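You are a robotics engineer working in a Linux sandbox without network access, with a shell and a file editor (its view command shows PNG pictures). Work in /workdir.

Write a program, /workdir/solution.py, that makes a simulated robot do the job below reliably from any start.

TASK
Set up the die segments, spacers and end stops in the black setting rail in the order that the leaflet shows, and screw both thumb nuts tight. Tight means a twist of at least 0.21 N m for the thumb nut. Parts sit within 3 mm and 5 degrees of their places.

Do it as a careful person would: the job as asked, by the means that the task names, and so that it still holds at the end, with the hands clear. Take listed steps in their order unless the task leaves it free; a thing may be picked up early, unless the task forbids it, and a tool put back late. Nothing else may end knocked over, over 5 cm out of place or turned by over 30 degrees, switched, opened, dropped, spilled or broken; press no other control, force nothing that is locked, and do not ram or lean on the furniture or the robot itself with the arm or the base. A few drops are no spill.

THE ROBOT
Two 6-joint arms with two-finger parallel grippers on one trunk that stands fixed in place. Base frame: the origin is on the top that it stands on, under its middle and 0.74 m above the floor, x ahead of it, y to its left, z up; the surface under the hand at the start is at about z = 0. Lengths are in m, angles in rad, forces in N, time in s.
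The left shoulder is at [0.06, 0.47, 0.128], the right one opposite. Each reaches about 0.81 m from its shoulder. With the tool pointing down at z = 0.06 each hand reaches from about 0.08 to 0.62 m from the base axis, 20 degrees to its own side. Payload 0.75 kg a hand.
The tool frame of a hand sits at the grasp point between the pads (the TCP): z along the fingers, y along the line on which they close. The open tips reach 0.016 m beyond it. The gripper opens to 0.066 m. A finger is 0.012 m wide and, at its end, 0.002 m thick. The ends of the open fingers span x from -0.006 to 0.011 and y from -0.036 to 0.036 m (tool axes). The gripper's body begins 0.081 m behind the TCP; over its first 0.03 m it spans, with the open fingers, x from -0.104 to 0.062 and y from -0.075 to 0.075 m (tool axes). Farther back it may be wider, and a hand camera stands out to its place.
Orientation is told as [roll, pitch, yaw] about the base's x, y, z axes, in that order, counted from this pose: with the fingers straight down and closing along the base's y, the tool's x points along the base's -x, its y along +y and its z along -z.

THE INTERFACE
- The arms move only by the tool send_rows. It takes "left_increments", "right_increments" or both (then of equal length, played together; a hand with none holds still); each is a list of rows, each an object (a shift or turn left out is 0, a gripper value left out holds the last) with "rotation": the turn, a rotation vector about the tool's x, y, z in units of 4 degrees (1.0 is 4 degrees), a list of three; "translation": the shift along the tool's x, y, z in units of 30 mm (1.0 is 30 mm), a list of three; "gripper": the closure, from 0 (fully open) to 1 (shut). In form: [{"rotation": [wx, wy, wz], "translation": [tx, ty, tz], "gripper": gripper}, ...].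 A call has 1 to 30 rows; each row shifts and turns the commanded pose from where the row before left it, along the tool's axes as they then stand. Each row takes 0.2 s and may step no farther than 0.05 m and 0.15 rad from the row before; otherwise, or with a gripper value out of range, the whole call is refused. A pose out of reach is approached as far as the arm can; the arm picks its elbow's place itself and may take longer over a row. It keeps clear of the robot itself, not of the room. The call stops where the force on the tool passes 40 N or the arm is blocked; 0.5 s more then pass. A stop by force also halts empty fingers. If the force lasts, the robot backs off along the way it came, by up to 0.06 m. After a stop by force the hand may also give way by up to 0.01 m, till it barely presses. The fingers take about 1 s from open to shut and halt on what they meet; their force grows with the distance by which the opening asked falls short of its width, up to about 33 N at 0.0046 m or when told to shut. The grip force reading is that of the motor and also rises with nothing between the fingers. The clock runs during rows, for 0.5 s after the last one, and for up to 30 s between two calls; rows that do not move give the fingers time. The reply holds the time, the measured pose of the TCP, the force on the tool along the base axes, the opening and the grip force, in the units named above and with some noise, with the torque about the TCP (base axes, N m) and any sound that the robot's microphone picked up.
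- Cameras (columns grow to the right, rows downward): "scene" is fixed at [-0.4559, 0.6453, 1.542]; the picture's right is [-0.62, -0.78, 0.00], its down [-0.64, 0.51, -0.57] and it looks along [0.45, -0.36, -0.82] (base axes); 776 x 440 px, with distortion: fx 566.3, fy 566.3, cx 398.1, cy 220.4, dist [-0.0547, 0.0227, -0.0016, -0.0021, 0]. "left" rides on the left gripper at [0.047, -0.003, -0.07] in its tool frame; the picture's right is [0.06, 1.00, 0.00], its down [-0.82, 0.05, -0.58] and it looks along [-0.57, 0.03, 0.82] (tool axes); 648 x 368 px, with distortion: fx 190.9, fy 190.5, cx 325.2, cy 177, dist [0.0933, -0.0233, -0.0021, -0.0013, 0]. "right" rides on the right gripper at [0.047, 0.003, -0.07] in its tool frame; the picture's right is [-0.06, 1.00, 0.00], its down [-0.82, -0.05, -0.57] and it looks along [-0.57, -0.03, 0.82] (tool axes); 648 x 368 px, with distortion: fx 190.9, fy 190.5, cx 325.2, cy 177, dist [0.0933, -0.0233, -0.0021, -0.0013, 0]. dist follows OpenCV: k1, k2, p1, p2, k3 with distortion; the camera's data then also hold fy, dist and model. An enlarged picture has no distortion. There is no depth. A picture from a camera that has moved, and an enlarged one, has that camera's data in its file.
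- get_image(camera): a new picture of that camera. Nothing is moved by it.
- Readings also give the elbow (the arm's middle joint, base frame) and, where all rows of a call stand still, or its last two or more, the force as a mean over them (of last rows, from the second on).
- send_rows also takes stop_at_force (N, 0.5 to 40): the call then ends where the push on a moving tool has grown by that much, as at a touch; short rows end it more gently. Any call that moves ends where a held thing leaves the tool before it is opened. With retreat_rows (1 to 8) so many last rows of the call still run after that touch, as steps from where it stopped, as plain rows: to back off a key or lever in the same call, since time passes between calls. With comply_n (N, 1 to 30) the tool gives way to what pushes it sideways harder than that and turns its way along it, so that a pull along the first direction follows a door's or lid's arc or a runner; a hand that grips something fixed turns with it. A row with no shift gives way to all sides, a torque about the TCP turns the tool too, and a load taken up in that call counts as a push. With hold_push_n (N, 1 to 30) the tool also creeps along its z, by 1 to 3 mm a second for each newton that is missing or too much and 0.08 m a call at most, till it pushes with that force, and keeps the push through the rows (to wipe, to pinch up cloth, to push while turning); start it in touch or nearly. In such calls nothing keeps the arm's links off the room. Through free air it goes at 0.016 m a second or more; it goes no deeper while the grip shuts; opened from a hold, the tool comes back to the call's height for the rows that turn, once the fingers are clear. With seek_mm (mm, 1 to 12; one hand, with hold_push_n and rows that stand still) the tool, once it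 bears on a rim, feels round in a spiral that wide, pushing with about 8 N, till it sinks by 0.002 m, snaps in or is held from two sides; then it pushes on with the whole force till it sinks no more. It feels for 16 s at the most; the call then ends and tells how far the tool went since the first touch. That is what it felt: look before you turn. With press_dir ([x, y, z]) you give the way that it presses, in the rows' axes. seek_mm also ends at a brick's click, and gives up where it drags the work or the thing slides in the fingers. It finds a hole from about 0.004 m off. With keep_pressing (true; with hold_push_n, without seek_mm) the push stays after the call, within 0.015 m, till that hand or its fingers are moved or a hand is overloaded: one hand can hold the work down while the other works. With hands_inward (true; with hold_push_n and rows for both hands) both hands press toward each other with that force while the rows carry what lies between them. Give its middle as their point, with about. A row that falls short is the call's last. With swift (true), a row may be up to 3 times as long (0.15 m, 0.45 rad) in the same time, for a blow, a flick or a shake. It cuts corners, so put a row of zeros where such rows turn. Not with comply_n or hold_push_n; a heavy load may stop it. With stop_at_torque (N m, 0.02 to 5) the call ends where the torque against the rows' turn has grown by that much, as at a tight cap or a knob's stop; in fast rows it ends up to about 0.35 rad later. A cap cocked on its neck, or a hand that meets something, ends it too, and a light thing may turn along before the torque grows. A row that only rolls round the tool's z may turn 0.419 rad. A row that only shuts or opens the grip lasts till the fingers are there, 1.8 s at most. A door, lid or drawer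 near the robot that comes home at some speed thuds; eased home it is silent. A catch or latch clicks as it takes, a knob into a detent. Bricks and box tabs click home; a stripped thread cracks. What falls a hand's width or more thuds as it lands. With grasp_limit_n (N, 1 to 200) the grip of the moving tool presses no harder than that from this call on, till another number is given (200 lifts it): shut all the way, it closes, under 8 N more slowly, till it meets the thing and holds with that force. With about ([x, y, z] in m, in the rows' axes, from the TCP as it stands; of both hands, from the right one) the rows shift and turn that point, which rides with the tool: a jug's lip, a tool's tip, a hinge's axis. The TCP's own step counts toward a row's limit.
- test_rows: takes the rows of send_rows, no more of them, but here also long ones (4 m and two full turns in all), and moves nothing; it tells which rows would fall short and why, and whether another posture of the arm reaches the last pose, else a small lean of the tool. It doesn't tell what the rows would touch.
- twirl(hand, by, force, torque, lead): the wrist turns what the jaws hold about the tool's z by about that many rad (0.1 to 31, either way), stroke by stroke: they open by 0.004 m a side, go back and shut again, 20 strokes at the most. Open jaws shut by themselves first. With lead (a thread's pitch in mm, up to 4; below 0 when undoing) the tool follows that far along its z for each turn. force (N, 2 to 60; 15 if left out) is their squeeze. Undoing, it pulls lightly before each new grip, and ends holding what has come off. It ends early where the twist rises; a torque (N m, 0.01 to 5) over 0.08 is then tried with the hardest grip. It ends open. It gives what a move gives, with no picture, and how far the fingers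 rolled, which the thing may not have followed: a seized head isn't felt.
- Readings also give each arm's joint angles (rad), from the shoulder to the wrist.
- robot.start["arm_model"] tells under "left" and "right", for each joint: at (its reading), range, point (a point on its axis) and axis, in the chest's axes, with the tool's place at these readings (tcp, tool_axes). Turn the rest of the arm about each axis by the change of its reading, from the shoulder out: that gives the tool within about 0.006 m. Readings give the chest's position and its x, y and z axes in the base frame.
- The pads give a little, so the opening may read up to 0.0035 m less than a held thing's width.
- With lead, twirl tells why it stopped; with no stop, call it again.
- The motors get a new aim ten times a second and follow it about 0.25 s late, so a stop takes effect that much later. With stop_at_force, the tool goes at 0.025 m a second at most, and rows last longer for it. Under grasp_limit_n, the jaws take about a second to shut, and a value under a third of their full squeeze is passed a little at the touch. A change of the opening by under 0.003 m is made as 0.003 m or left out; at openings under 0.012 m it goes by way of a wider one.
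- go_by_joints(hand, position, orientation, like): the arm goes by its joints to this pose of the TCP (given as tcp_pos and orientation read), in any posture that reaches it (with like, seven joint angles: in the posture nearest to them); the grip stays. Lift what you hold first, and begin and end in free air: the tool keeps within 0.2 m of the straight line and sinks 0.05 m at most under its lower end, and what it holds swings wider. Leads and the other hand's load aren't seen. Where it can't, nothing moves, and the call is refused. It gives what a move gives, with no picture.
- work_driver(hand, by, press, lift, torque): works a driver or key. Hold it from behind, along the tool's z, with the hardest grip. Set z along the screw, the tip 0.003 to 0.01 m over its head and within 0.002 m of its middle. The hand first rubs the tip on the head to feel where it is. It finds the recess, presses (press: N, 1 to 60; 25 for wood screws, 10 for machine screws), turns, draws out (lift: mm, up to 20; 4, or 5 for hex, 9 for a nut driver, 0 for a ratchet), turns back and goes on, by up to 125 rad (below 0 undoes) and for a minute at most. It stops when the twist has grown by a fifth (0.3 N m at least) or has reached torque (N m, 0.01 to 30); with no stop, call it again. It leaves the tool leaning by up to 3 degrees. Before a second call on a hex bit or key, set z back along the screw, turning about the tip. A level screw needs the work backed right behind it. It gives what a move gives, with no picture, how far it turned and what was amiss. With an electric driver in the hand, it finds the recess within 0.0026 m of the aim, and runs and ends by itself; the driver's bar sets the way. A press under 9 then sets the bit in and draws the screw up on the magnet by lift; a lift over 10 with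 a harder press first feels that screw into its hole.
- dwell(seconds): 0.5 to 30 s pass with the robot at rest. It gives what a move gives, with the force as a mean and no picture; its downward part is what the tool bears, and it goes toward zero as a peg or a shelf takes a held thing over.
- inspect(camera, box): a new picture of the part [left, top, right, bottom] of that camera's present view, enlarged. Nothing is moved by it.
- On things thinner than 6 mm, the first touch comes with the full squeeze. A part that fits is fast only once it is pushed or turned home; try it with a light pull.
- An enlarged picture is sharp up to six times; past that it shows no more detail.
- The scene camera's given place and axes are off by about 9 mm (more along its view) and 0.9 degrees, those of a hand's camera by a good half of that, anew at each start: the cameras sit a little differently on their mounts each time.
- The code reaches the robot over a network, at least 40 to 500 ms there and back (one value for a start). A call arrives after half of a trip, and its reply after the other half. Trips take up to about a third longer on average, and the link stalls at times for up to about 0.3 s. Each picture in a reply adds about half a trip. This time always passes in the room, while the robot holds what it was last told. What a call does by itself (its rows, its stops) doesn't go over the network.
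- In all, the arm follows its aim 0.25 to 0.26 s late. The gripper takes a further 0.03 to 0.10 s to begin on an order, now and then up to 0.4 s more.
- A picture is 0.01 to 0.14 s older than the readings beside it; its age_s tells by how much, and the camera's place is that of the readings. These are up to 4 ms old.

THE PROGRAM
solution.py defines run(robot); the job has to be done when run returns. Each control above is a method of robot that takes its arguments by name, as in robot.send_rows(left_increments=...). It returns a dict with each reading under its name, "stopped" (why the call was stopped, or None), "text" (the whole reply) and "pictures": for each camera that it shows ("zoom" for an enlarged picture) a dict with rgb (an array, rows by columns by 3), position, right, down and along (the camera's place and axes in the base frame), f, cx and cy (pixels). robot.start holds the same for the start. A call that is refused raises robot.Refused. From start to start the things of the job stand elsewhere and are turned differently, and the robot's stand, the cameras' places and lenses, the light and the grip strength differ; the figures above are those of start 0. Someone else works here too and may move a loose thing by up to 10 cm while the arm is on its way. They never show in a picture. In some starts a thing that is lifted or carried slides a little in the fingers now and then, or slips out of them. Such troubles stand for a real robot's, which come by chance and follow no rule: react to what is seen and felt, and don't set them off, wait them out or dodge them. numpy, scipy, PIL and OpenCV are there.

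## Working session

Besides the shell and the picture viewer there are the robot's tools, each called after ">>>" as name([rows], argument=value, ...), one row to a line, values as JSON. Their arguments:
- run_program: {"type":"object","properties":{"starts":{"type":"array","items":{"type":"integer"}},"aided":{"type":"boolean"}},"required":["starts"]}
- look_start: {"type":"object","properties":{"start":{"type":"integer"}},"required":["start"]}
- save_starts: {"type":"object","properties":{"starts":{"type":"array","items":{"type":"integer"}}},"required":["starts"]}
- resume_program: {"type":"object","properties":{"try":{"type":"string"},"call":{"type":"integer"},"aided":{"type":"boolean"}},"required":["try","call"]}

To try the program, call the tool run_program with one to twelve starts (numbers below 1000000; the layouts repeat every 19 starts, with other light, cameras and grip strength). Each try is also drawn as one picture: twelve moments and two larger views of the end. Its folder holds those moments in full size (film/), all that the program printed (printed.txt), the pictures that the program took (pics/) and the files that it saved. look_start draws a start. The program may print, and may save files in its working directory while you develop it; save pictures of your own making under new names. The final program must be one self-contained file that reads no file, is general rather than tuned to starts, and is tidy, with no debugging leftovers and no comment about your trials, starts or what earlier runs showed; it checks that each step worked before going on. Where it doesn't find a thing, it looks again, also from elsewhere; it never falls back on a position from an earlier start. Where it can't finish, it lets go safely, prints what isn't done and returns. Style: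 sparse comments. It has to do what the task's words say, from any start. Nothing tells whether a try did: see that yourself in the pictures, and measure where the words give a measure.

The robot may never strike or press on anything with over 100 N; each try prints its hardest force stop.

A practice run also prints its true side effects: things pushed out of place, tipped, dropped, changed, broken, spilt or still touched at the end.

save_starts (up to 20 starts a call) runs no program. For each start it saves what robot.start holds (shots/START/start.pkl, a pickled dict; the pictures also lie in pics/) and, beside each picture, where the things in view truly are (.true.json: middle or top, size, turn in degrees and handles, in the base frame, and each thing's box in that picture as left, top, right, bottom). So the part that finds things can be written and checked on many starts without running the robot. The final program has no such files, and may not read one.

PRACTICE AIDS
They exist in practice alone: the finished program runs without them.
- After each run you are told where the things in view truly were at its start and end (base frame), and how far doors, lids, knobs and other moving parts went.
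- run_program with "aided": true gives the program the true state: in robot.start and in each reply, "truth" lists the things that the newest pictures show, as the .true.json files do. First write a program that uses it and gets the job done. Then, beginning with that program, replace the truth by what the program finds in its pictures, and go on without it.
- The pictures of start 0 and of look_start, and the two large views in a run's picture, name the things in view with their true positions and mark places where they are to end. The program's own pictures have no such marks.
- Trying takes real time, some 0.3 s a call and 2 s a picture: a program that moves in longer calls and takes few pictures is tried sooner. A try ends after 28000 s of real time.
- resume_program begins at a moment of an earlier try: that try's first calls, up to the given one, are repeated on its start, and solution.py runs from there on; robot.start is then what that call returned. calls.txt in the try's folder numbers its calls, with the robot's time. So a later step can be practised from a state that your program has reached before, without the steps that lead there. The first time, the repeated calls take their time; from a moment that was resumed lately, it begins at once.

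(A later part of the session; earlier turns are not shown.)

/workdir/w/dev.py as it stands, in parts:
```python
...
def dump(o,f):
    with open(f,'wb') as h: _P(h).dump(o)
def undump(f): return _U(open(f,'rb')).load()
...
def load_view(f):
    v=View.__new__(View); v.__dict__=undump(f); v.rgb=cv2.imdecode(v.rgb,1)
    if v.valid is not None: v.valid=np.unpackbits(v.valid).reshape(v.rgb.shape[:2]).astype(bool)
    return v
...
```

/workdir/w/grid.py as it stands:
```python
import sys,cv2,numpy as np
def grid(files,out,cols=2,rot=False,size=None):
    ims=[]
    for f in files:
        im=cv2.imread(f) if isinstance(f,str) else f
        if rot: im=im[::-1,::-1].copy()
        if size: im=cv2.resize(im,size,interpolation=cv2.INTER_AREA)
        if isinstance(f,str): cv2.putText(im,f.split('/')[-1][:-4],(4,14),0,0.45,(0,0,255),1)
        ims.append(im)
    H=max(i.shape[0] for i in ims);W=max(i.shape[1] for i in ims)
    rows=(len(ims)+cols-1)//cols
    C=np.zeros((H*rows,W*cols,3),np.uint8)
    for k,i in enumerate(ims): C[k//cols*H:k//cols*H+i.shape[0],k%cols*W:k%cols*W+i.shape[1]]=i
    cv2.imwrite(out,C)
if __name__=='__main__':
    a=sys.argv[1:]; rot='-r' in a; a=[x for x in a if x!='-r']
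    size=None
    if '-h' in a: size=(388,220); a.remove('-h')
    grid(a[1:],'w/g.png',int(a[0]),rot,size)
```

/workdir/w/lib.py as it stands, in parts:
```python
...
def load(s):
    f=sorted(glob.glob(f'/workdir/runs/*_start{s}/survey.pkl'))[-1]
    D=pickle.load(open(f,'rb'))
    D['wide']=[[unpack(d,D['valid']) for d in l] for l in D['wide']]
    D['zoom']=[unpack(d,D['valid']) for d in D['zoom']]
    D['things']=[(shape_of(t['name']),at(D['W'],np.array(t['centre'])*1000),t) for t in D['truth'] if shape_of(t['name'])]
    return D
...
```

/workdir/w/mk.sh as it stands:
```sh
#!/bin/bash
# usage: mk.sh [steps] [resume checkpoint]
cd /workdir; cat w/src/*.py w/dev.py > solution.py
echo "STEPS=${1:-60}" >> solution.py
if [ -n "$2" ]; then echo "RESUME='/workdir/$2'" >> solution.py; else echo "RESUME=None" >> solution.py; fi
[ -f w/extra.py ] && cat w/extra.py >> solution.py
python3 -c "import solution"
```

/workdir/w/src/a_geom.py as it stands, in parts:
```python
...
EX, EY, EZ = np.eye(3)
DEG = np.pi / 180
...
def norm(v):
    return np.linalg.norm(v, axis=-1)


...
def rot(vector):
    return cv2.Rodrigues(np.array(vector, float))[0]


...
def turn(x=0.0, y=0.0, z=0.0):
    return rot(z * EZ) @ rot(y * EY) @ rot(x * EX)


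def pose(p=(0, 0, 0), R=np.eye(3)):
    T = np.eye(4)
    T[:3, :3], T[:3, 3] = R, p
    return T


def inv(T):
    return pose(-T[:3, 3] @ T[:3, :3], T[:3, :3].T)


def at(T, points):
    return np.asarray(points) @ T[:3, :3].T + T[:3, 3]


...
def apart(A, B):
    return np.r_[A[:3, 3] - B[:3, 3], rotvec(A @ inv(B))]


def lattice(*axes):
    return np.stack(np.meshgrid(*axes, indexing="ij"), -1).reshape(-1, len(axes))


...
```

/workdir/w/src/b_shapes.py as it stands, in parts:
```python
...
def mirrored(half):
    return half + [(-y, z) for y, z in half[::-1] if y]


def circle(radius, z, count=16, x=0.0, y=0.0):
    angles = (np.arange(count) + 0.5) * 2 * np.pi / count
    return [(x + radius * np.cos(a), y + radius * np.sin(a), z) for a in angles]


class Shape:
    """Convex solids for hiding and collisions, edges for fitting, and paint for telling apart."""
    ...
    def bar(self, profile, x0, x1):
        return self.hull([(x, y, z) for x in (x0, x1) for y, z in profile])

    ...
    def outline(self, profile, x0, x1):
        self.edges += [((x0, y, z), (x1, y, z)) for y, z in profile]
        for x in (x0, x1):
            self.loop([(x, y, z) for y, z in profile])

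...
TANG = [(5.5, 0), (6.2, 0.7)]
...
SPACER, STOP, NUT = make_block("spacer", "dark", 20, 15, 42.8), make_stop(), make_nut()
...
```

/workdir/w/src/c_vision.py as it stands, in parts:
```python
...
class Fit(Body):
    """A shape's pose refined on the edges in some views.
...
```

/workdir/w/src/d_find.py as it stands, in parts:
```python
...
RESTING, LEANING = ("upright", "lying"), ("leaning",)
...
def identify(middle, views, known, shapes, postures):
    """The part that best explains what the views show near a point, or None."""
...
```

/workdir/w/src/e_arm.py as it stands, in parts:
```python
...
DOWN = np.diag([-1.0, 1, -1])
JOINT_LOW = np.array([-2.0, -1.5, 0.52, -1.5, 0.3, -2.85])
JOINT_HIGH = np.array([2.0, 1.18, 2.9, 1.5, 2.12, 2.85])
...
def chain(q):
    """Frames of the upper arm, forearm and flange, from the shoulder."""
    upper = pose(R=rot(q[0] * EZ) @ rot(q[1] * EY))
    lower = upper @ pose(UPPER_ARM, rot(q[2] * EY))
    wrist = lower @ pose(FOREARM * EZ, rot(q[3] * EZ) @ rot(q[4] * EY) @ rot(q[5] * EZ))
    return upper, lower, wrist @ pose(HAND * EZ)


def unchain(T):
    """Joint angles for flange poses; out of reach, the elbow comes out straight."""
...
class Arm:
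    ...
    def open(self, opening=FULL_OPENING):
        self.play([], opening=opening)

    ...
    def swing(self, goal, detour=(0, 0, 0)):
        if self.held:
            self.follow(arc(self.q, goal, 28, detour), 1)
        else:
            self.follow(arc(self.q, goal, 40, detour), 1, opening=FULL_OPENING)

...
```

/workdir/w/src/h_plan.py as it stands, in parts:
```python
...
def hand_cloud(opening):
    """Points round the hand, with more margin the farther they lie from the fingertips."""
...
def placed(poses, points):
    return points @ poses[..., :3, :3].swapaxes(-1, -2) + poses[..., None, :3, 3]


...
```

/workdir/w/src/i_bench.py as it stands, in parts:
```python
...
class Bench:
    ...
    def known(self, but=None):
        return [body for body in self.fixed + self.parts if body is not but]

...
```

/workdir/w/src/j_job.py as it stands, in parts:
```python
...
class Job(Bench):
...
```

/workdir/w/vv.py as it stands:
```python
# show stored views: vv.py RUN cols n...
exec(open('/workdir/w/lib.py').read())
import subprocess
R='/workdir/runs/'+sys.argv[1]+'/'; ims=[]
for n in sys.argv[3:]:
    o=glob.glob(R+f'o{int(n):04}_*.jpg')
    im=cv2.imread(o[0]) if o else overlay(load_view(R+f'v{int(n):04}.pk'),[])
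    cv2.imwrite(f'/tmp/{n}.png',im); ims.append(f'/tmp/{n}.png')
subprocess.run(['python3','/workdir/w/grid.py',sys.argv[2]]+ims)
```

View /workdir/w/g.png

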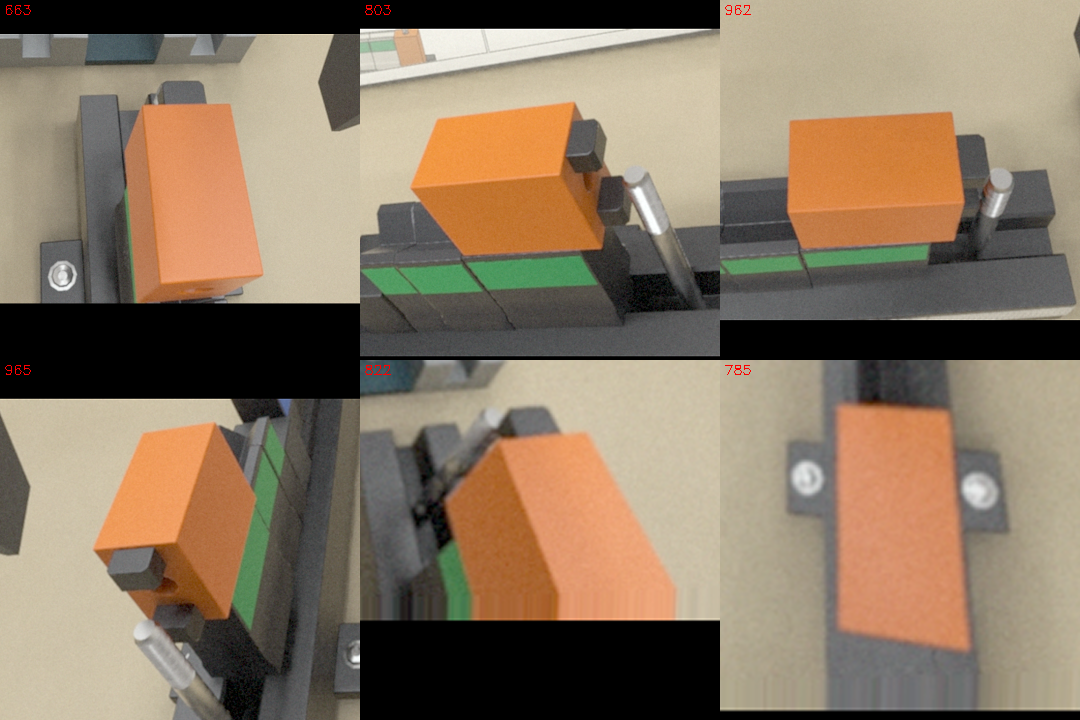

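```bash
cd /workdir && export OMP_NUM_THREADS=1 OPENBLAS_NUM_THREADS=1 && cat > w/q5.py <<'E'
exec(open('/workdir/w/lib.py').read())
R='runs/012_start8/'
job=undump(sorted(glob.glob(R+'c*.pk'))[-1])
vs=[load_view(R+f'v{n:04}.pk') for n in (663,803,962,965)]
b=identify(np.array([127,2,92.]),vs,job.known(),[STOP],RESTING); print(b.T)
res=[]
for x0 in (5,5.5,6,6.5,7,7.5,8):
  for x1 in (16,16.5,17,17.5,18):
    s=Shape('s','orange'); body=mirrored([(12.9,8),(12.9,53.9)]); s.bar(body,-18,18).outline(body,-18,18); foot=mirrored(TANG+[(6.2,8)])
    for a,c in ((x0,x1),(-x1,-x0)): s.bar(foot,a,c).outline(foot,a,c)
    f=Fit(s,b.T,vs,job.known(),[3]*3+[.1]*3,(2,1,.5)); res.append((round(f.support,3),x0,x1))
print(sorted(res)[-5:])
import pickle
st=pickle.load(open('shots/0/start.pkl','rb')); print(st['arm_model']['right']['range'],st['arm_model']['right']['at'], job.arms[1].cal.x[6:12])
a=Arm(type('R',(),{'start':st}),'right'); print(a.q)
E
python3 w/q5.py; python3 w/vv.py 012_start5 2 29 30 32 33 36 39
cat > w/extra.py <<'E'
def _work(self):
    arm=self.arms[1]; rng=np.random.default_rng(0); out=[]
    for i in range(700):
        while True:
            r=rng.uniform(70,260); h=rng.uniform(-1.7,1.7); z=rng.uniform(15,200)
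            lean=rng.uniform(0,1)**1.5*1.1; a=rng.uniform(0,6.3)
            T=pose(arm.shoulder[:3,3]*(1,1,0)+(r*np.cos(h),r*np.sin(h),z),rot(lean*np.array([np.cos(a),np.sin(a),0]))@turn(z=rng.uniform(0,6.3))@DOWN)
            q=unchain(inv(arm.shoulder)@T)
            if i==0: q=np.array([0.3465, -0.647, 2.6276, 0.0679, 1.1856, -1.2347]); T=arm.shoulder@chain(q)[2]
            if ((q>JOINT_LOW)&(q<JOINT_HIGH)).all(): break
        shift,spin=apart(T,arm.command).reshape(2,3)@arm.command[:3,:3]
        rep=arm.robot.test_rows(right_increments=[{"translation": (shift / 30).tolist(), "rotation": (spin / (4 * DEG)).tolist()}])
        out.append((q,T,{k:v for k,v in rep.items() if k not in('pictures','truth')}))
    pickle.dump(out,open('tests.pkl','wb'))
Job.work=_work; Job.prepare=lambda s:0
E
w/mk.sh
```

```text
   0     0     identify end stop [126.9 1.6 92.] up [-1. 0. 0.] sup 0.65 paint 1.66 merit 20969 rival 0.99 upright
[[ -0.   -0.   -1.  153.8]
 [  0.   -1.    0.    1.3]
 [ -1.   -0.    0.   91.8]
 [  0.    0.    0.    1. ]]
[(0.674, 6.5, 17), (0.674, 8, 18), (0.676, 7, 17), (0.678, 8, 17), (0.679, 7.5, 17)]
[[-3.05433, 3.05433], [-1.81514, 1.22173], [0.0, 0.0], [0.03491, 3.10669], [-3.05433, 3.05433], [-1.8326, 2.19911], [-3.05433, 3.05433]] [0.88558, 0.22689, 0.0, 1.0657, 0.00017, 1.8586, 0.88506] [0. 0. 0. 0. 0. 0.]
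[ 0.9  0.2  1.1 -0.   1.9  0.9]
```

View /workdir/w/g.png

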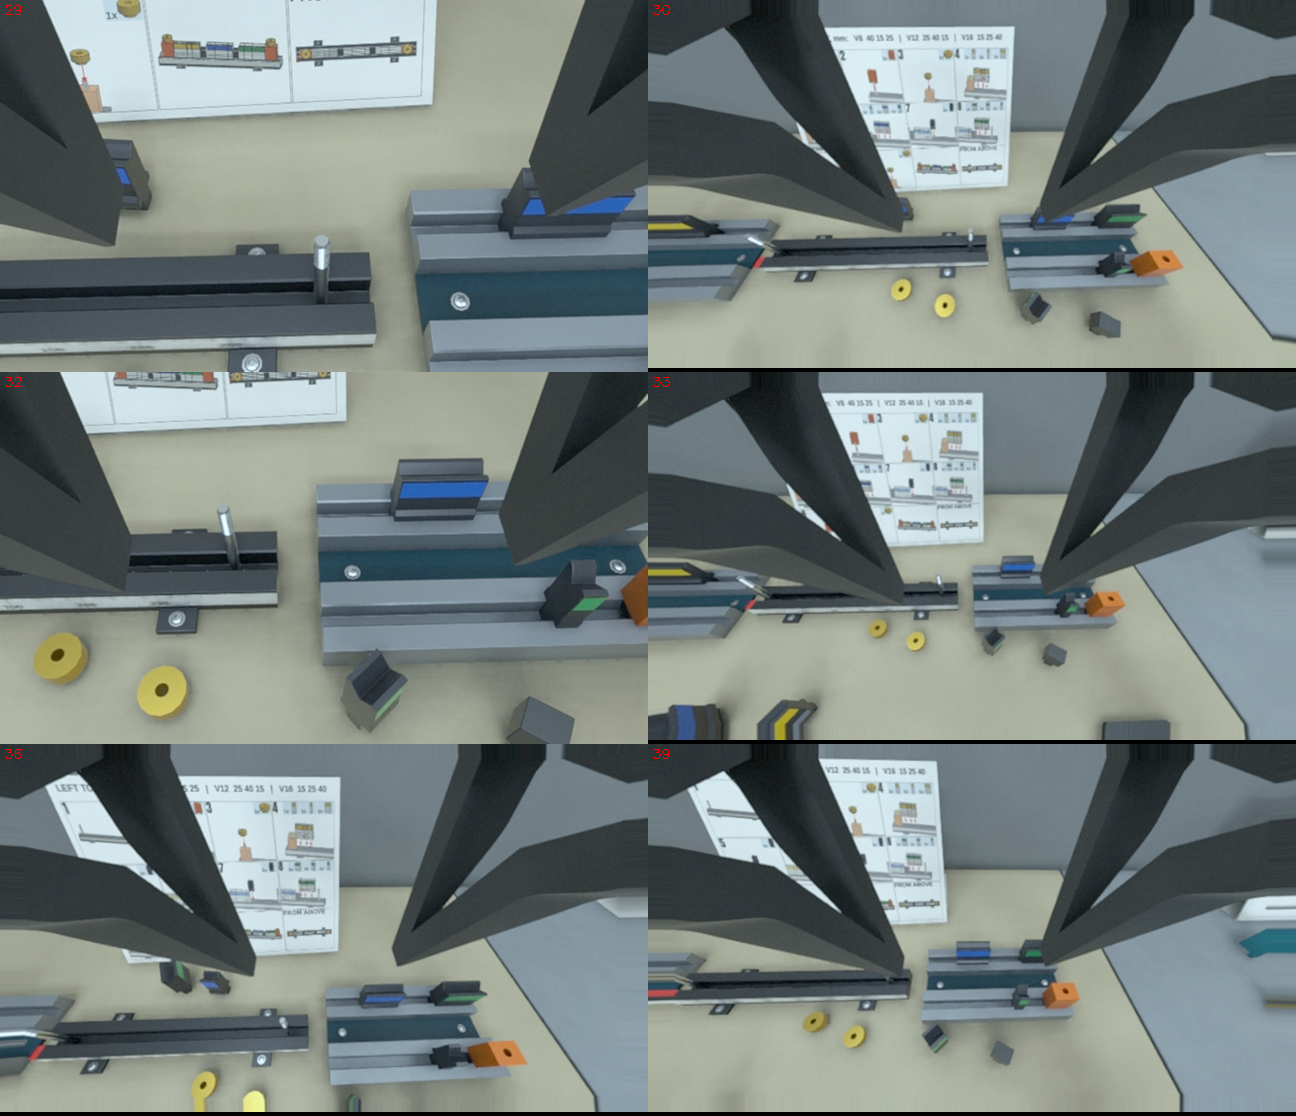

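>>> run_program(starts=[1], aided=true)

```text
start 1: the program ran to its end; ended at 127 s after 700 calls; force stops 0; side effects: none; picture: runs/013_start1/film.png
truly, at the start (base frame, m): end stop middle [0.268, 0.412, 0.047], turned -90.0 degrees; long yellow die segment middle [0.211, 0.398, 0.031], turned 29.0 degrees; short yellow die segment middle [0.267, 0.349, 0.044], turned -90.0 degrees; middle yellow die segment middle [0.265, 0.496, 0.031], turned 149.0 degrees; spacer block middle [0.222, 0.236, 0.022], turned 170.0 degrees; middle blue die segment middle [0.186, 0.003, 0.031], turned -140.0 degrees; long blue die segment middle [0.166, 0.294, 0.031], turned 131.0 degrees; short blue die segment middle [0.352, 0.371, 0.044], turned -90.0 degrees; spacer block middle [0.197, -0.24, 0.022], turned 53.0 degrees; short green die segment middle [0.267, -0.408, 0.044], turned -90.0 degrees; middle green die segment middle [0.191, -0.422, 0.031], turned -86.0 degrees; long green die segment middle [0.391, -0.194, 0.031], turned -168.0 degrees; end stop middle [0.268, -0.472, 0.047], turned -90.0 degrees; thumb nut middle [0.169, -0.129, 0.009], turned -138.0 degrees; thumb nut middle [0.253, -0.029, 0.009], turned 178.0 degrees; longest yellow die segment middle [0.352, 0.302, 0.044], turned -90.0 degrees
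truly, at the end (base frame, m): end stop middle [0.268, 0.412, 0.047], turned -90.0 degrees; long yellow die segment middle [0.211, 0.398, 0.031], turned 29.0 degrees; short yellow die segment middle [0.267, 0.349, 0.044], turned -90.0 degrees; middle yellow die segment middle [0.265, 0.496, 0.031], turned 149.0 degrees; spacer block middle [0.222, 0.236, 0.022], turned 170.0 degrees; middle blue die segment middle [0.186, 0.003, 0.031], turned -140.0 degrees; long blue die segment middle [0.166, 0.294, 0.031], turned 131.0 degrees; short blue die segment middle [0.352, 0.371, 0.044], turned -90.0 degrees; spacer block middle [0.197, -0.24, 0.022], turned 53.0 degrees; short green die segment middle [0.267, -0.408, 0.044], turned -90.0 degrees; middle green die segment middle [0.191, -0.422, 0.031], turned -86.0 degrees; long green die segment middle [0.391, -0.194, 0.031], turned -168.0 degrees; end stop middle [0.268, -0.472, 0.047], turned -90.0 degrees; thumb nut middle [0.169, -0.129, 0.009], turned -138.0 degrees; thumb nut middle [0.253, -0.029, 0.009], turned 178.0 degrees; longest yellow die segment middle [0.352, 0.302, 0.044], turned -90.0 degrees
```

```bash
cd /workdir && rm w/extra.py; export OMP_NUM_THREADS=1 OPENBLAS_NUM_THREADS=1 && cat > w/q6.py <<'E'
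exec(open('/workdir/w/lib.py').read())
np.set_printoptions(precision=2)
o=pickle.load(open('runs/013_start1/tests.pkl','rb'))
print(o[0][2].keys(), o[0][2]['text'][:600])
import re
print(Counter(re.sub(r'[-\d.]+','#',r['text'])[:260] for q,T,r in o).most_common(12))
c=[]
for f in sorted(glob.glob('shots/*/start.pkl')):
    st=pickle.load(open(f,'rb'))
    for s in ('left','right'):
        px=st['pictures'][s]['rgb'][::4,::4].reshape(-1,3).astype(float); r,g,b=px.T
        w=(r>60)&(g<1.15*r)&(g>.7*r)&(b<.9*g)&(b>.5*g); m=np.median(px[w],0); c.append((w.mean(),m[0],m[1]/m[0],m[2]/m[1],m[2]/m[0]))
c=np.array(c); print(len(c),c.min(0),c.mean(0),c.std(0),c.max(0))
E
python3 w/q6.py
```

```text
dict_keys(['stopped', 'text', 'right hand would fall short']) right hand would fall short: row 1 (row 1: the arm would meet the robot's body; short by 0.021 m and 0.07 rad; no clear posture reaches the last pose from here; it does with the tool turned by [0.0, 0.524, 0.035] rad about the base axes)
[('every row is in reach', 437), ("right hand would fall short: row # (row #: the arm would meet the robot's body; short by # m and # rad; no clear posture reaches the last pose from here)", 104), ('right hand would fall short: row # (row #: joint # at its end (# is at the shoulder); short by # m and # rad; another posture of the arm reaches the last pose)', 55), ("right hand would fall short: row # (row #: the arm would meet the robot's body; short by # m and # rad; no clear posture reaches the last pose from here; it does with the tool turned by [#, #, #] rad about the base axes)", 52), ("right hand would fall short: row # (row #: the arm would meet the robot's body; short by # m and # rad; another posture of the arm reaches the last pose)", 34), ("right hand would fall short: row # (row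 #: the arm can't take that pose from this posture; short by # m and # rad; another posture of the arm reaches the last pose)", 6), ('right hand would fall short: row # (row #: joint # at its end (# is at the shoulder); short by # m and # rad; no clear posture reaches the last pose from here)', 6), ('right hand would fall short: row # (row #: joint # at its end (# is at the shoulder); short by # m and # rad; no clear posture reaches the last pose from here; it does with the tool turned by [#, #, #] rad about the base axes)', 3), ("right hand would fall short: row # (row #: the arm can't take that pose from this posture; short by # m and # rad; no clear posture reaches the last pose from here; it does with the tool turned by [#, #, #] rad about the base axes)", 2), ('right hand would fall short: row # (row #: joint #, # at its end (# is at the shoulder); short by # m and # rad; another posture of the arm reaches the last pose)', 1)]
40 [  0.26 114.     0.82   0.71   0.61] [  0.34 145.72   0.88   0.76   0.68] [ 0.06 18.19  0.04  0.03  0.05] [  0.5  178.     1.05   0.85   0.89]
```

```bash
cd /workdir && export OMP_NUM_THREADS=1 OPENBLAS_NUM_THREADS=1 && cat > w/q7.py <<'E'
exec(open('/workdir/w/lib.py').read())
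np.set_printoptions(precision=2)
o=pickle.load(open('runs/013_start1/tests.pkl','rb'))
P=np.array([chain(q)[2] for q,T,r in o if 'every' in r['text']]); N=np.array([chain(q)[2] for q,T,r in o if 'body' in r['text'] and 'no clear' in r['text']])
M=np.array([chain(q)[2] for q,T,r in o if 'body' in r['text'] and 'another' in r['text']])
pts=lattice(np.arange(-110,71,10.),np.arange(-80,81,20.),np.arange(-230,21,15.))
def dist(T,z1,kind):
    p=placed(T,pts).astype(np.float32); r=np.hypot(p[...,0],p[...,1])
    if kind=='cap': return np.hypot(r,np.maximum(p[...,2]-z1,0))
    if kind=='box': return np.maximum(np.maximum(abs(p[...,0]),abs(p[...,1])),p[...,2]-z1)
    if kind=='cyl': return np.maximum(r,p[...,2]-z1)
for kind in ('cap','box','cyl'):
  for z1 in (-128,-90,-50,-20,0,30):
    dp,dn=dist(P,z1,kind),dist(N,z1,kind); R=dp.min(0); hit=dn<R; left=np.ones(len(N),bool); out=[]
    for k in range(5):
        j=hit[left].sum(0).argmax(); out.append(f'{pts[j]} R{R[j]:.0f} n{hit[left,j].sum()}'); left&=~hit[:,j]
    print(kind,z1,left.sum(),' '.join(' '.join(out).split()))
E
python3 w/q7.py
```

```text
cap -128 17 [-10. 0. -50.] R183 n111 [ 0. 20. -35.] R172 n15 [-20. -40. -35.] R160 n7 [-10. 0. -80.] R200 n3 [ 0. -40. 10.] R135 n3
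cap -90 17 [-10. 0. -65.] R170 n118 [-10. -40. -20.] R133 n8 [ 20. 40. -35.] R129 n8 [ 0. 40. -65.] R150 n3 [-10. -20. -5.] R127 n2
cap -50 25 [-10. 0. -95.] R159 n99 [ 0. -40. -65.] R136 n16 [-10. 0. -20.] R112 n7 [ 30. 80. -65.] R94 n7 [-60. 80. -50.] R90 n2
cap -20 40 [ 0. -20. -110.] R146 n83 [ -10. 60. -110.] R112 n13 [-10. 0. -20.] R96 n11 [-10. -60. -80.] R113 n5 [-110. 20. -80.] R79 n4
cap 0 48 [ 0. -20. -125.] R141 n75 [ 20. 80. -95.] R73 n12 [-70. 40. -80.] R89 n9 [ 0. -60. -80.] R106 n7 [ 30. 60. -20.] R46 n5
cap 30 62 [ 0. -20. -140.] R128 n58 [ 10. 80. -140.] R77 n11 [ 50. 0. -125.] R94 n10 [ 0. -60. -95.] R91 n8 [-90. 20. -95.] R85 n7
box -128 21 [ 0. 0. -20.] R123 n93 [-20. 20. -95.] R148 n17 [ 0. 40. 10.] R100 n10 [-40. -40. -35.] R117 n9 [ 30. -20. 10.] R98 n6
box -90 19 [ 0. 0. -50.] R119 n90 [ -10. 20. -140.] R150 n18 [ 0. 80. -20.] R82 n11 [ 20. -20. -35.] R106 n11 [-40. -80. -20.] R78 n7
box -50 40 [ 0. 0. -80.] R112 n72 [-30. -40. -20.] R82 n16 [ 20. 80. -50.] R73 n13 [ 10. -40. -50.] R91 n8 [ -20. 20. -170.] R128 n7
box -20 47 [ 0. -20. -110.] R107 n62 [ 30. 0. -110.] R104 n20 [-40. 40. -95.] R92 n12 [-10. -80. -50.] R68 n9 [ 20. -60. -35.] R63 n6
box 0 59 [ 10. 0. -125.] R104 n54 [ -20. -80. -110.] R75 n19 [ 20. 60. -200.] R107 n9 [ 30. -80. -50.] R56 n8 [-110. 20. -80.] R66 n7
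box 30 67 [ -10. 0. -140.] R95 n42 [ 10. -80. -110.] R73 n19 [ 70. 40. -110.] R56 n14 [-110. 20. -110.] R59 n7 [ 30. 80. -215.] R86 n7
cyl -128 18 [ 0. 0. -35.] R136 n92 [ -20. 0. -110.] R167 n17 [ 10. -40. -5.] R118 n15 [ 10. 40. -20.] R124 n11 [-60. 0. 10.] R98 n3
cyl -90 22 [ 0. 0. -65.] R131 n89 [-10. 60. -65.] R117 n16 [ 20. -40. -35.] R110 n13 [-50. -60. -95.] R120 n9 [-10. 0. 10.] R91 n7
cyl -50 40 [ 10. -20. -95.] R122 n70 [ 0. 40. -80.] R109 n22 [ -50. -80. -110.] R98 n9 [-60. 20. -65.] R102 n8 [-10. -80. -50.] R85 n7
cyl -20 56 [ 10. -20. -110.] R114 n59 [ -10. 60. -110.] R95 n15 [ -10. -60. -125.] R105 n10 [-100. 20. -80.] R87 n9 [ 40. -60. -5.] R49 n7
cyl 0 61 [ 10. 0. -125.] R110 n50 [ -10. -80. -125.] R88 n20 [ 30. 80. -185.] R97 n10 [-110. 20. -95.] R81 n8 [ 50. 20. -95.] R75 n7
cyl 30 75 [ 20. 0. -155.] R106 n37 [ 10. -80. -125.] R81 n19 [-100. 20. -65.] R57 n10 [ -10. 80. -155.] R72 n8 [ -70. -60. -155.] R70 n7
```

```bash
cd /workdir && cat > w/extra.py <<'E'
def _work(self):
    arm=self.arms[1]; rng=np.random.default_rng(1); out=[]
    arm.swing(unchain(inv(arm.shoulder)@pose(arm.shoulder[:3,3]*(1,1,0)+(260,0,130),DOWN)))
    base=arm.shoulder[:3,3]*(1,1,0)
    def ok(Ts):
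        rows=[]; last=arm.command
        for T in Ts:
            shift,spin=apart(T,last).reshape(2,3)@last[:3,:3]; last=T
            rows.append({"translation": (shift / 30).tolist(), "rotation": (spin / (4 * DEG)).tolist()})
        return arm.robot.test_rows(right_increments=rows)['text']
    for i in range(330):
        if i==300: arm.open(30); rng=np.random.default_rng(1)
        while True:
            h=rng.uniform(-1.5,1.5); z=rng.uniform(10,150)
            lean=rng.uniform(0,1)*1.0; a=rng.uniform(0,6.3); R=rot(lean*np.array([np.cos(a),np.sin(a),0]))@turn(z=rng.uniform(0,6.3))@DOWN
            F=lambda r:pose(base+(r*np.cos(h),r*np.sin(h),z),R)
            qs=unchain(inv(arm.shoulder)@np.array([F(r) for r in (110,170,240)]))
            if ((qs>JOINT_LOW-(0,.2,0,0,.2,0))&(qs<JOINT_HIGH)).all() and np.ptp(qs[:,5])<2: break
        way=[arm.shoulder@chain(arm.q+(qs[2]-arm.q)*s)[2] for s in (.33,.67,1)]
        lo,hi=80,240; txt=''
        if 'every' not in ok(way): continue
        for _ in range(7):
            m=(lo+hi)/2; t=ok(way+[F(m)])
            if 'every' in t: hi=m
            else: lo=m; txt=t
        out.append((i,inv(arm.shoulder)@F(hi),hi,txt))
    pickle.dump(out,open('tests.pkl','wb'))
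Job.work=_work; Job.prepare=lambda s:0
E
w/mk.sh
```

```text
(no output)
```

>>> run_program(starts=[16], aided=true)

```text
start 16: the program ran to its end; ended at 228 s after 2635 calls; force stops 0; side effects: none; picture: runs/014_start16/film.png
truly, at the start (base frame, m): end stop middle [0.218, 0.412, 0.047], turned -90.0 degrees; long yellow die segment middle [0.381, 0.385, 0.031], turned 124.0 degrees; short yellow die segment middle [0.217, 0.349, 0.044], turned -90.0 degrees; middle yellow die segment middle [0.33, 0.151, 0.031], turned -87.0 degrees; spacer block middle [0.263, 0.488, 0.022], turned 12.0 degrees; middle blue die segment middle [0.372, -0.199, 0.031], turned 25.0 degrees; long blue die segment middle [0.368, 0.07, 0.031], turned -18.0 degrees; short blue die segment middle [0.302, 0.371, 0.044], turned -90.0 degrees; spacer block middle [0.096, -0.359, 0.022], turned -97.0 degrees; short green die segment middle [0.218, -0.408, 0.044], turned -90.0 degrees; middle green die segment middle [0.145, -0.468, 0.054], turned 100.0 degrees; long green die segment middle [0.384, -0.136, 0.031], turned 2.0 degrees; end stop middle [0.218, -0.472, 0.047], turned -90.0 degrees; thumb nut middle [0.142, 0.001, 0.009], turned -5.0 degrees; thumb nut middle [0.201, -0.563, 0.009], turned 150.0 degrees; longest green die segment middle [0.303, -0.46, 0.044], turned -90.0 degrees
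truly, at the end (base frame, m): end stop middle [0.218, 0.412, 0.047], turned -90.0 degrees; long yellow die segment middle [0.381, 0.385, 0.031], turned 124.0 degrees; short yellow die segment middle [0.217, 0.349, 0.044], turned -90.0 degrees; middle yellow die segment middle [0.33, 0.151, 0.031], turned -87.0 degrees; spacer block middle [0.263, 0.488, 0.022], turned 12.0 degrees; middle blue die segment middle [0.372, -0.199, 0.031], turned 25.0 degrees; long blue die segment middle [0.368, 0.07, 0.031], turned -18.0 degrees; short blue die segment middle [0.302, 0.371, 0.044], turned -90.0 degrees; spacer block middle [0.096, -0.359, 0.022], turned -97.0 degrees; short green die segment middle [0.218, -0.408, 0.044], turned -90.0 degrees; middle green die segment middle [0.151, -0.47, 0.054], turned 103.0 degrees; long green die segment middle [0.384, -0.136, 0.031], turned 2.0 degrees; end stop middle [0.218, -0.472, 0.047], turned -90.0 degrees; thumb nut middle [0.142, 0.001, 0.009], turned -5.0 degrees; thumb nut middle [0.201, -0.563, 0.009], turned 150.0 degrees; longest green die segment middle [0.303, -0.46, 0.044], turned -90.0 degrees
```

```bash
cd /workdir && rm w/extra.py; export OMP_NUM_THREADS=1 OPENBLAS_NUM_THREADS=1 && cat > w/q8.py <<'E'
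exec(open('/workdir/w/lib.py').read())
np.set_printoptions(precision=1)
o=pickle.load(open('runs/014_start16/tests.pkl','rb'))
d={i:r for i,T,r,t in o}; print([(d[i],d[i+300]) for i in range(12) if i in d and i+300 in d])
o=[x for x in o if 'body' in x[3] and x[0]<300]; print(len(o))
T=np.array([pose(128*EZ)@x[1] for x in o]); r=np.array([x[2] for x in o]); z=T[:,2,3]
for z0 in range(10,150,15):
    m=(z>=z0)&(z<z0+15); print(z0,m.sum(),np.percentile(r[m],[0,25,50,100]))
rng=np.random.default_rng(0)
def model(x,T,k):
    c=np.array([x[0],0,x[1]]); S=x[2:].reshape(k,4); p=np.r_[S[:,:3],S[:,:3]*(1,-1,1)]
    return (norm(placed(T,p)-c)-np.r_[S[:,3],S[:,3]]).min(1)
m=z<115
for k in (1,2,3,4):
    best=min((least_squares(lambda x:model(x,T[m],k),np.r_[0,30,(rng.normal(0,1,(k,4))*(15,25,40,10)+(0,20,-50,150)).ravel()],loss='soft_l1') for _ in range(25)),key=lambda s:s.cost)
    print(k,best.x[:2],best.x[2:].reshape(k,4).round(0).tolist(),np.percentile(best.fun,[1,10,50,90,99]))
E
python3 w/q8.py
```

```text
[(81.25, 81.25), (81.25, 81.25), (160.0, 141.25), (146.25, 131.25), (148.75, 136.25), (138.75, 125.0), (81.25, 81.25), (140.0, 128.75), (86.25, 81.25), (81.25, 81.25), (180.0, 173.75), (151.25, 135.0)]
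249
10 23 [110.  138.1 152.5 205. ]
25 25 [116.2 146.2 158.8 186.2]
40 31 [112.5 138.8 151.2 182.5]
55 40 [120.  137.5 148.8 196.2]
70 26 [107.5 131.6 140.  177.5]
85 38 [ 98.8 124.4 138.8 163.8]
100 33 [ 83.8  98.8 116.2 216.2]
115 17 [ 83.8  92.5  95.  148.8]
130 11 [ 82.5  88.8  97.5 176.2]
145 5 [ 87.5  88.8  91.2 170. ]
1 [ 9.7 41.3] [[-1.0, -33.0, -31.0, 137.0]] [-19.  -10.2  -0.1  13.   39.1]
2 [ 8.3 43.9] [[2.0, -35.0, -7.0, 121.0], [-2.0, 32.0, -76.0, 151.0]] [-25.3 -11.1   0.    9.3  24.9]
3 [ 6.6 39. ] [[0.0, 36.0, 10.0, 113.0], [-111.0, 27.0, -118.0, 109.0], [0.0, 37.0, -43.0, 139.0]] [-24.   -9.4  -0.1   8.   12.7]
4 [ 8.9 43.2] [[-27.0, 58.0, -30.0, 106.0], [-90.0, -9.0, -144.0, 139.0], [2.0, 34.0, -7.0, 121.0], [10.0, 44.0, -56.0, 130.0]] [-25.4  -9.4  -0.    7.4  14.1]
```

```bash
cd /workdir && export OMP_NUM_THREADS=1 OPENBLAS_NUM_THREADS=1 && cat > w/q9.py <<'E'
exec(open('/workdir/w/lib.py').read())
np.set_printoptions(precision=1)
o=pickle.load(open('runs/014_start16/tests.pkl','rb'))
o=[x for x in o if 'body' in x[3]]
T=np.array([pose(128*EZ)@x[1] for x in o]); 
P=np.array([at(t,hand_cloud(66. if x[0]<300 else 30.)) for t,x in zip(T,o)]); C=hand_cloud(66.)
im=np.full((800,1400,3),255,np.uint8)
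for k,(z0,z1) in enumerate(((10,20),(-13,1),(-41,-24),(-77,-57))):
    m=(C[:,2]>z0)&(C[:,2]<z1)&(C[:,0]<39+(k==3)*4); p=P[:,m].reshape(-1,3)
    for x,y,z in p:
        cv2.circle(im,(int(350*k+1.7*np.hypot(x,y)),int(330-1.7*z)),1,(0,0,0),-1) if np.hypot(x,y)<200 and z>-30 else 0
        if 0<z<70 and 0<x<200 and abs(y)<130: cv2.circle(im,(int(350*k+1.7*x),int(600+1.5*y)),1,(0,0,200),-1)
    for r in (50,100,150): cv2.line(im,(int(350*k+1.7*r),0),(int(350*k+1.7*r),800),(0,200,0),1)
for z in (0,50,100,150): cv2.line(im,(0,int(330-1.7*z)),(1400,int(330-1.7*z)),(0,200,0),1)
cv2.imwrite('w/g.png',im)
E
python3 w/q9.py
```

```text
(no output)
```

View /workdir/w/g.png

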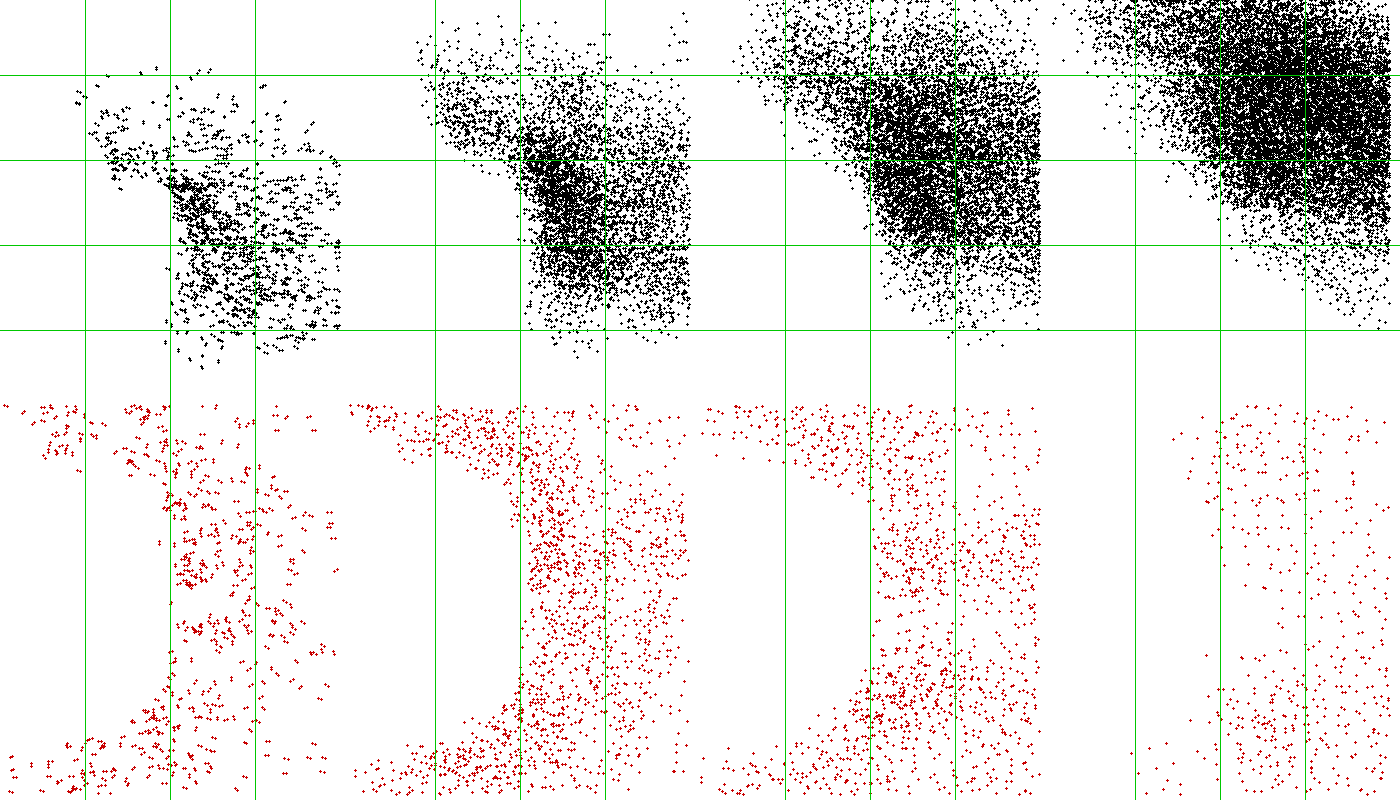

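```bash
cd /workdir && export OMP_NUM_THREADS=1 OPENBLAS_NUM_THREADS=1 && cat > w/q9.py <<'E'
exec(open('/workdir/w/lib.py').read())
np.set_printoptions(precision=1)
o=pickle.load(open('runs/014_start16/tests.pkl','rb'))
o=[x for x in o if 'body' in x[3] and x[1][2,3]+128<112]
T=np.array([pose(128*EZ)@x[1] for x in o]); op=np.array([33. if x[0]<300 else 15. for x in o])
U=lattice([0,.5,1],[0,.5,1],np.linspace(0,1,9))
def body(p,x,kind):
    if kind=='cyl': a=np.hypot(p[...,0]-x[2],p[...,1])-x[0]
    if kind=='oct': a=np.maximum(np.maximum(abs(p[...,0]),abs(p[...,1])),(abs(p[...,0])+abs(p[...,1]))/2**.5-x[2])-x[0]
    b=p[...,2]-x[1]
    return np.minimum(np.maximum(a,b),0)+np.hypot(np.maximum(a,0),np.maximum(b,0))-x[3]
def model(x,kind):
    x0,x1,y0,y1,zt,dx0,dx1,dy=x[4:]
    w=U[:,2]; p=np.c_[(x0+dx0*w)*(1-U[:,0])+(x1+dx1*w)*U[:,0],y0*(1-U[:,1])+(y1+dy*w)*U[:,1],zt-76*w]
    p=p[None]+op[:,None,None]*EY; p=np.concatenate([p,p*(1,-1,1)],1)
    p=p@T[:,:3,:3].transpose(0,2,1)+T[:,None,:3,3]
    return body(p,x,kind).min(1)
rng=np.random.default_rng(0)
for kind in ('cyl','oct'):
    x0=np.array([105,80,0,5,-10,10,0,15,16,-5,5,10.])
    b=min((least_squares(lambda x:np.r_[model(x,kind),.05*(x-x0)],x0+rng.normal(0,4,12),loss='cauchy',f_scale=2) for _ in range(8)),key=lambda s:s.cost)
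    print(kind,b.x,np.percentile(b.fun[:-12],[1,10,25,50,75,90,99]))
P=np.array([at(t,hand_cloud(2*w)) for t,w in zip(T,op)])
for R,H in ((110,85),(115,88)): print(np.percentile(body(P,[R,H,0,0],'cyl').min(1),[1,10,25,50,75,90,99]))
E
python3 w/q9.py
```

```text
cyl [127.5 106.9   8.6 -17.7   5.    5.  -10.8   1.6   9.  -33.4  16.1  28.1] [-10.6  -5.3  -2.3  -0.1   2.5   5.1  26.6]
oct [119.9 100.4   7.5 -15.4  -3.9   9.4   1.9  -1.1  15.5 -24.2  16.5  35.1] [-12.1  -5.4  -2.2  -0.1   1.9   4.5  29.1]
[-13.1  -7.1  -4.2  -0.3   2.9   5.4  18.4]
[-18.1 -11.8  -8.4  -4.4  -1.3   1.1  12.9]
```

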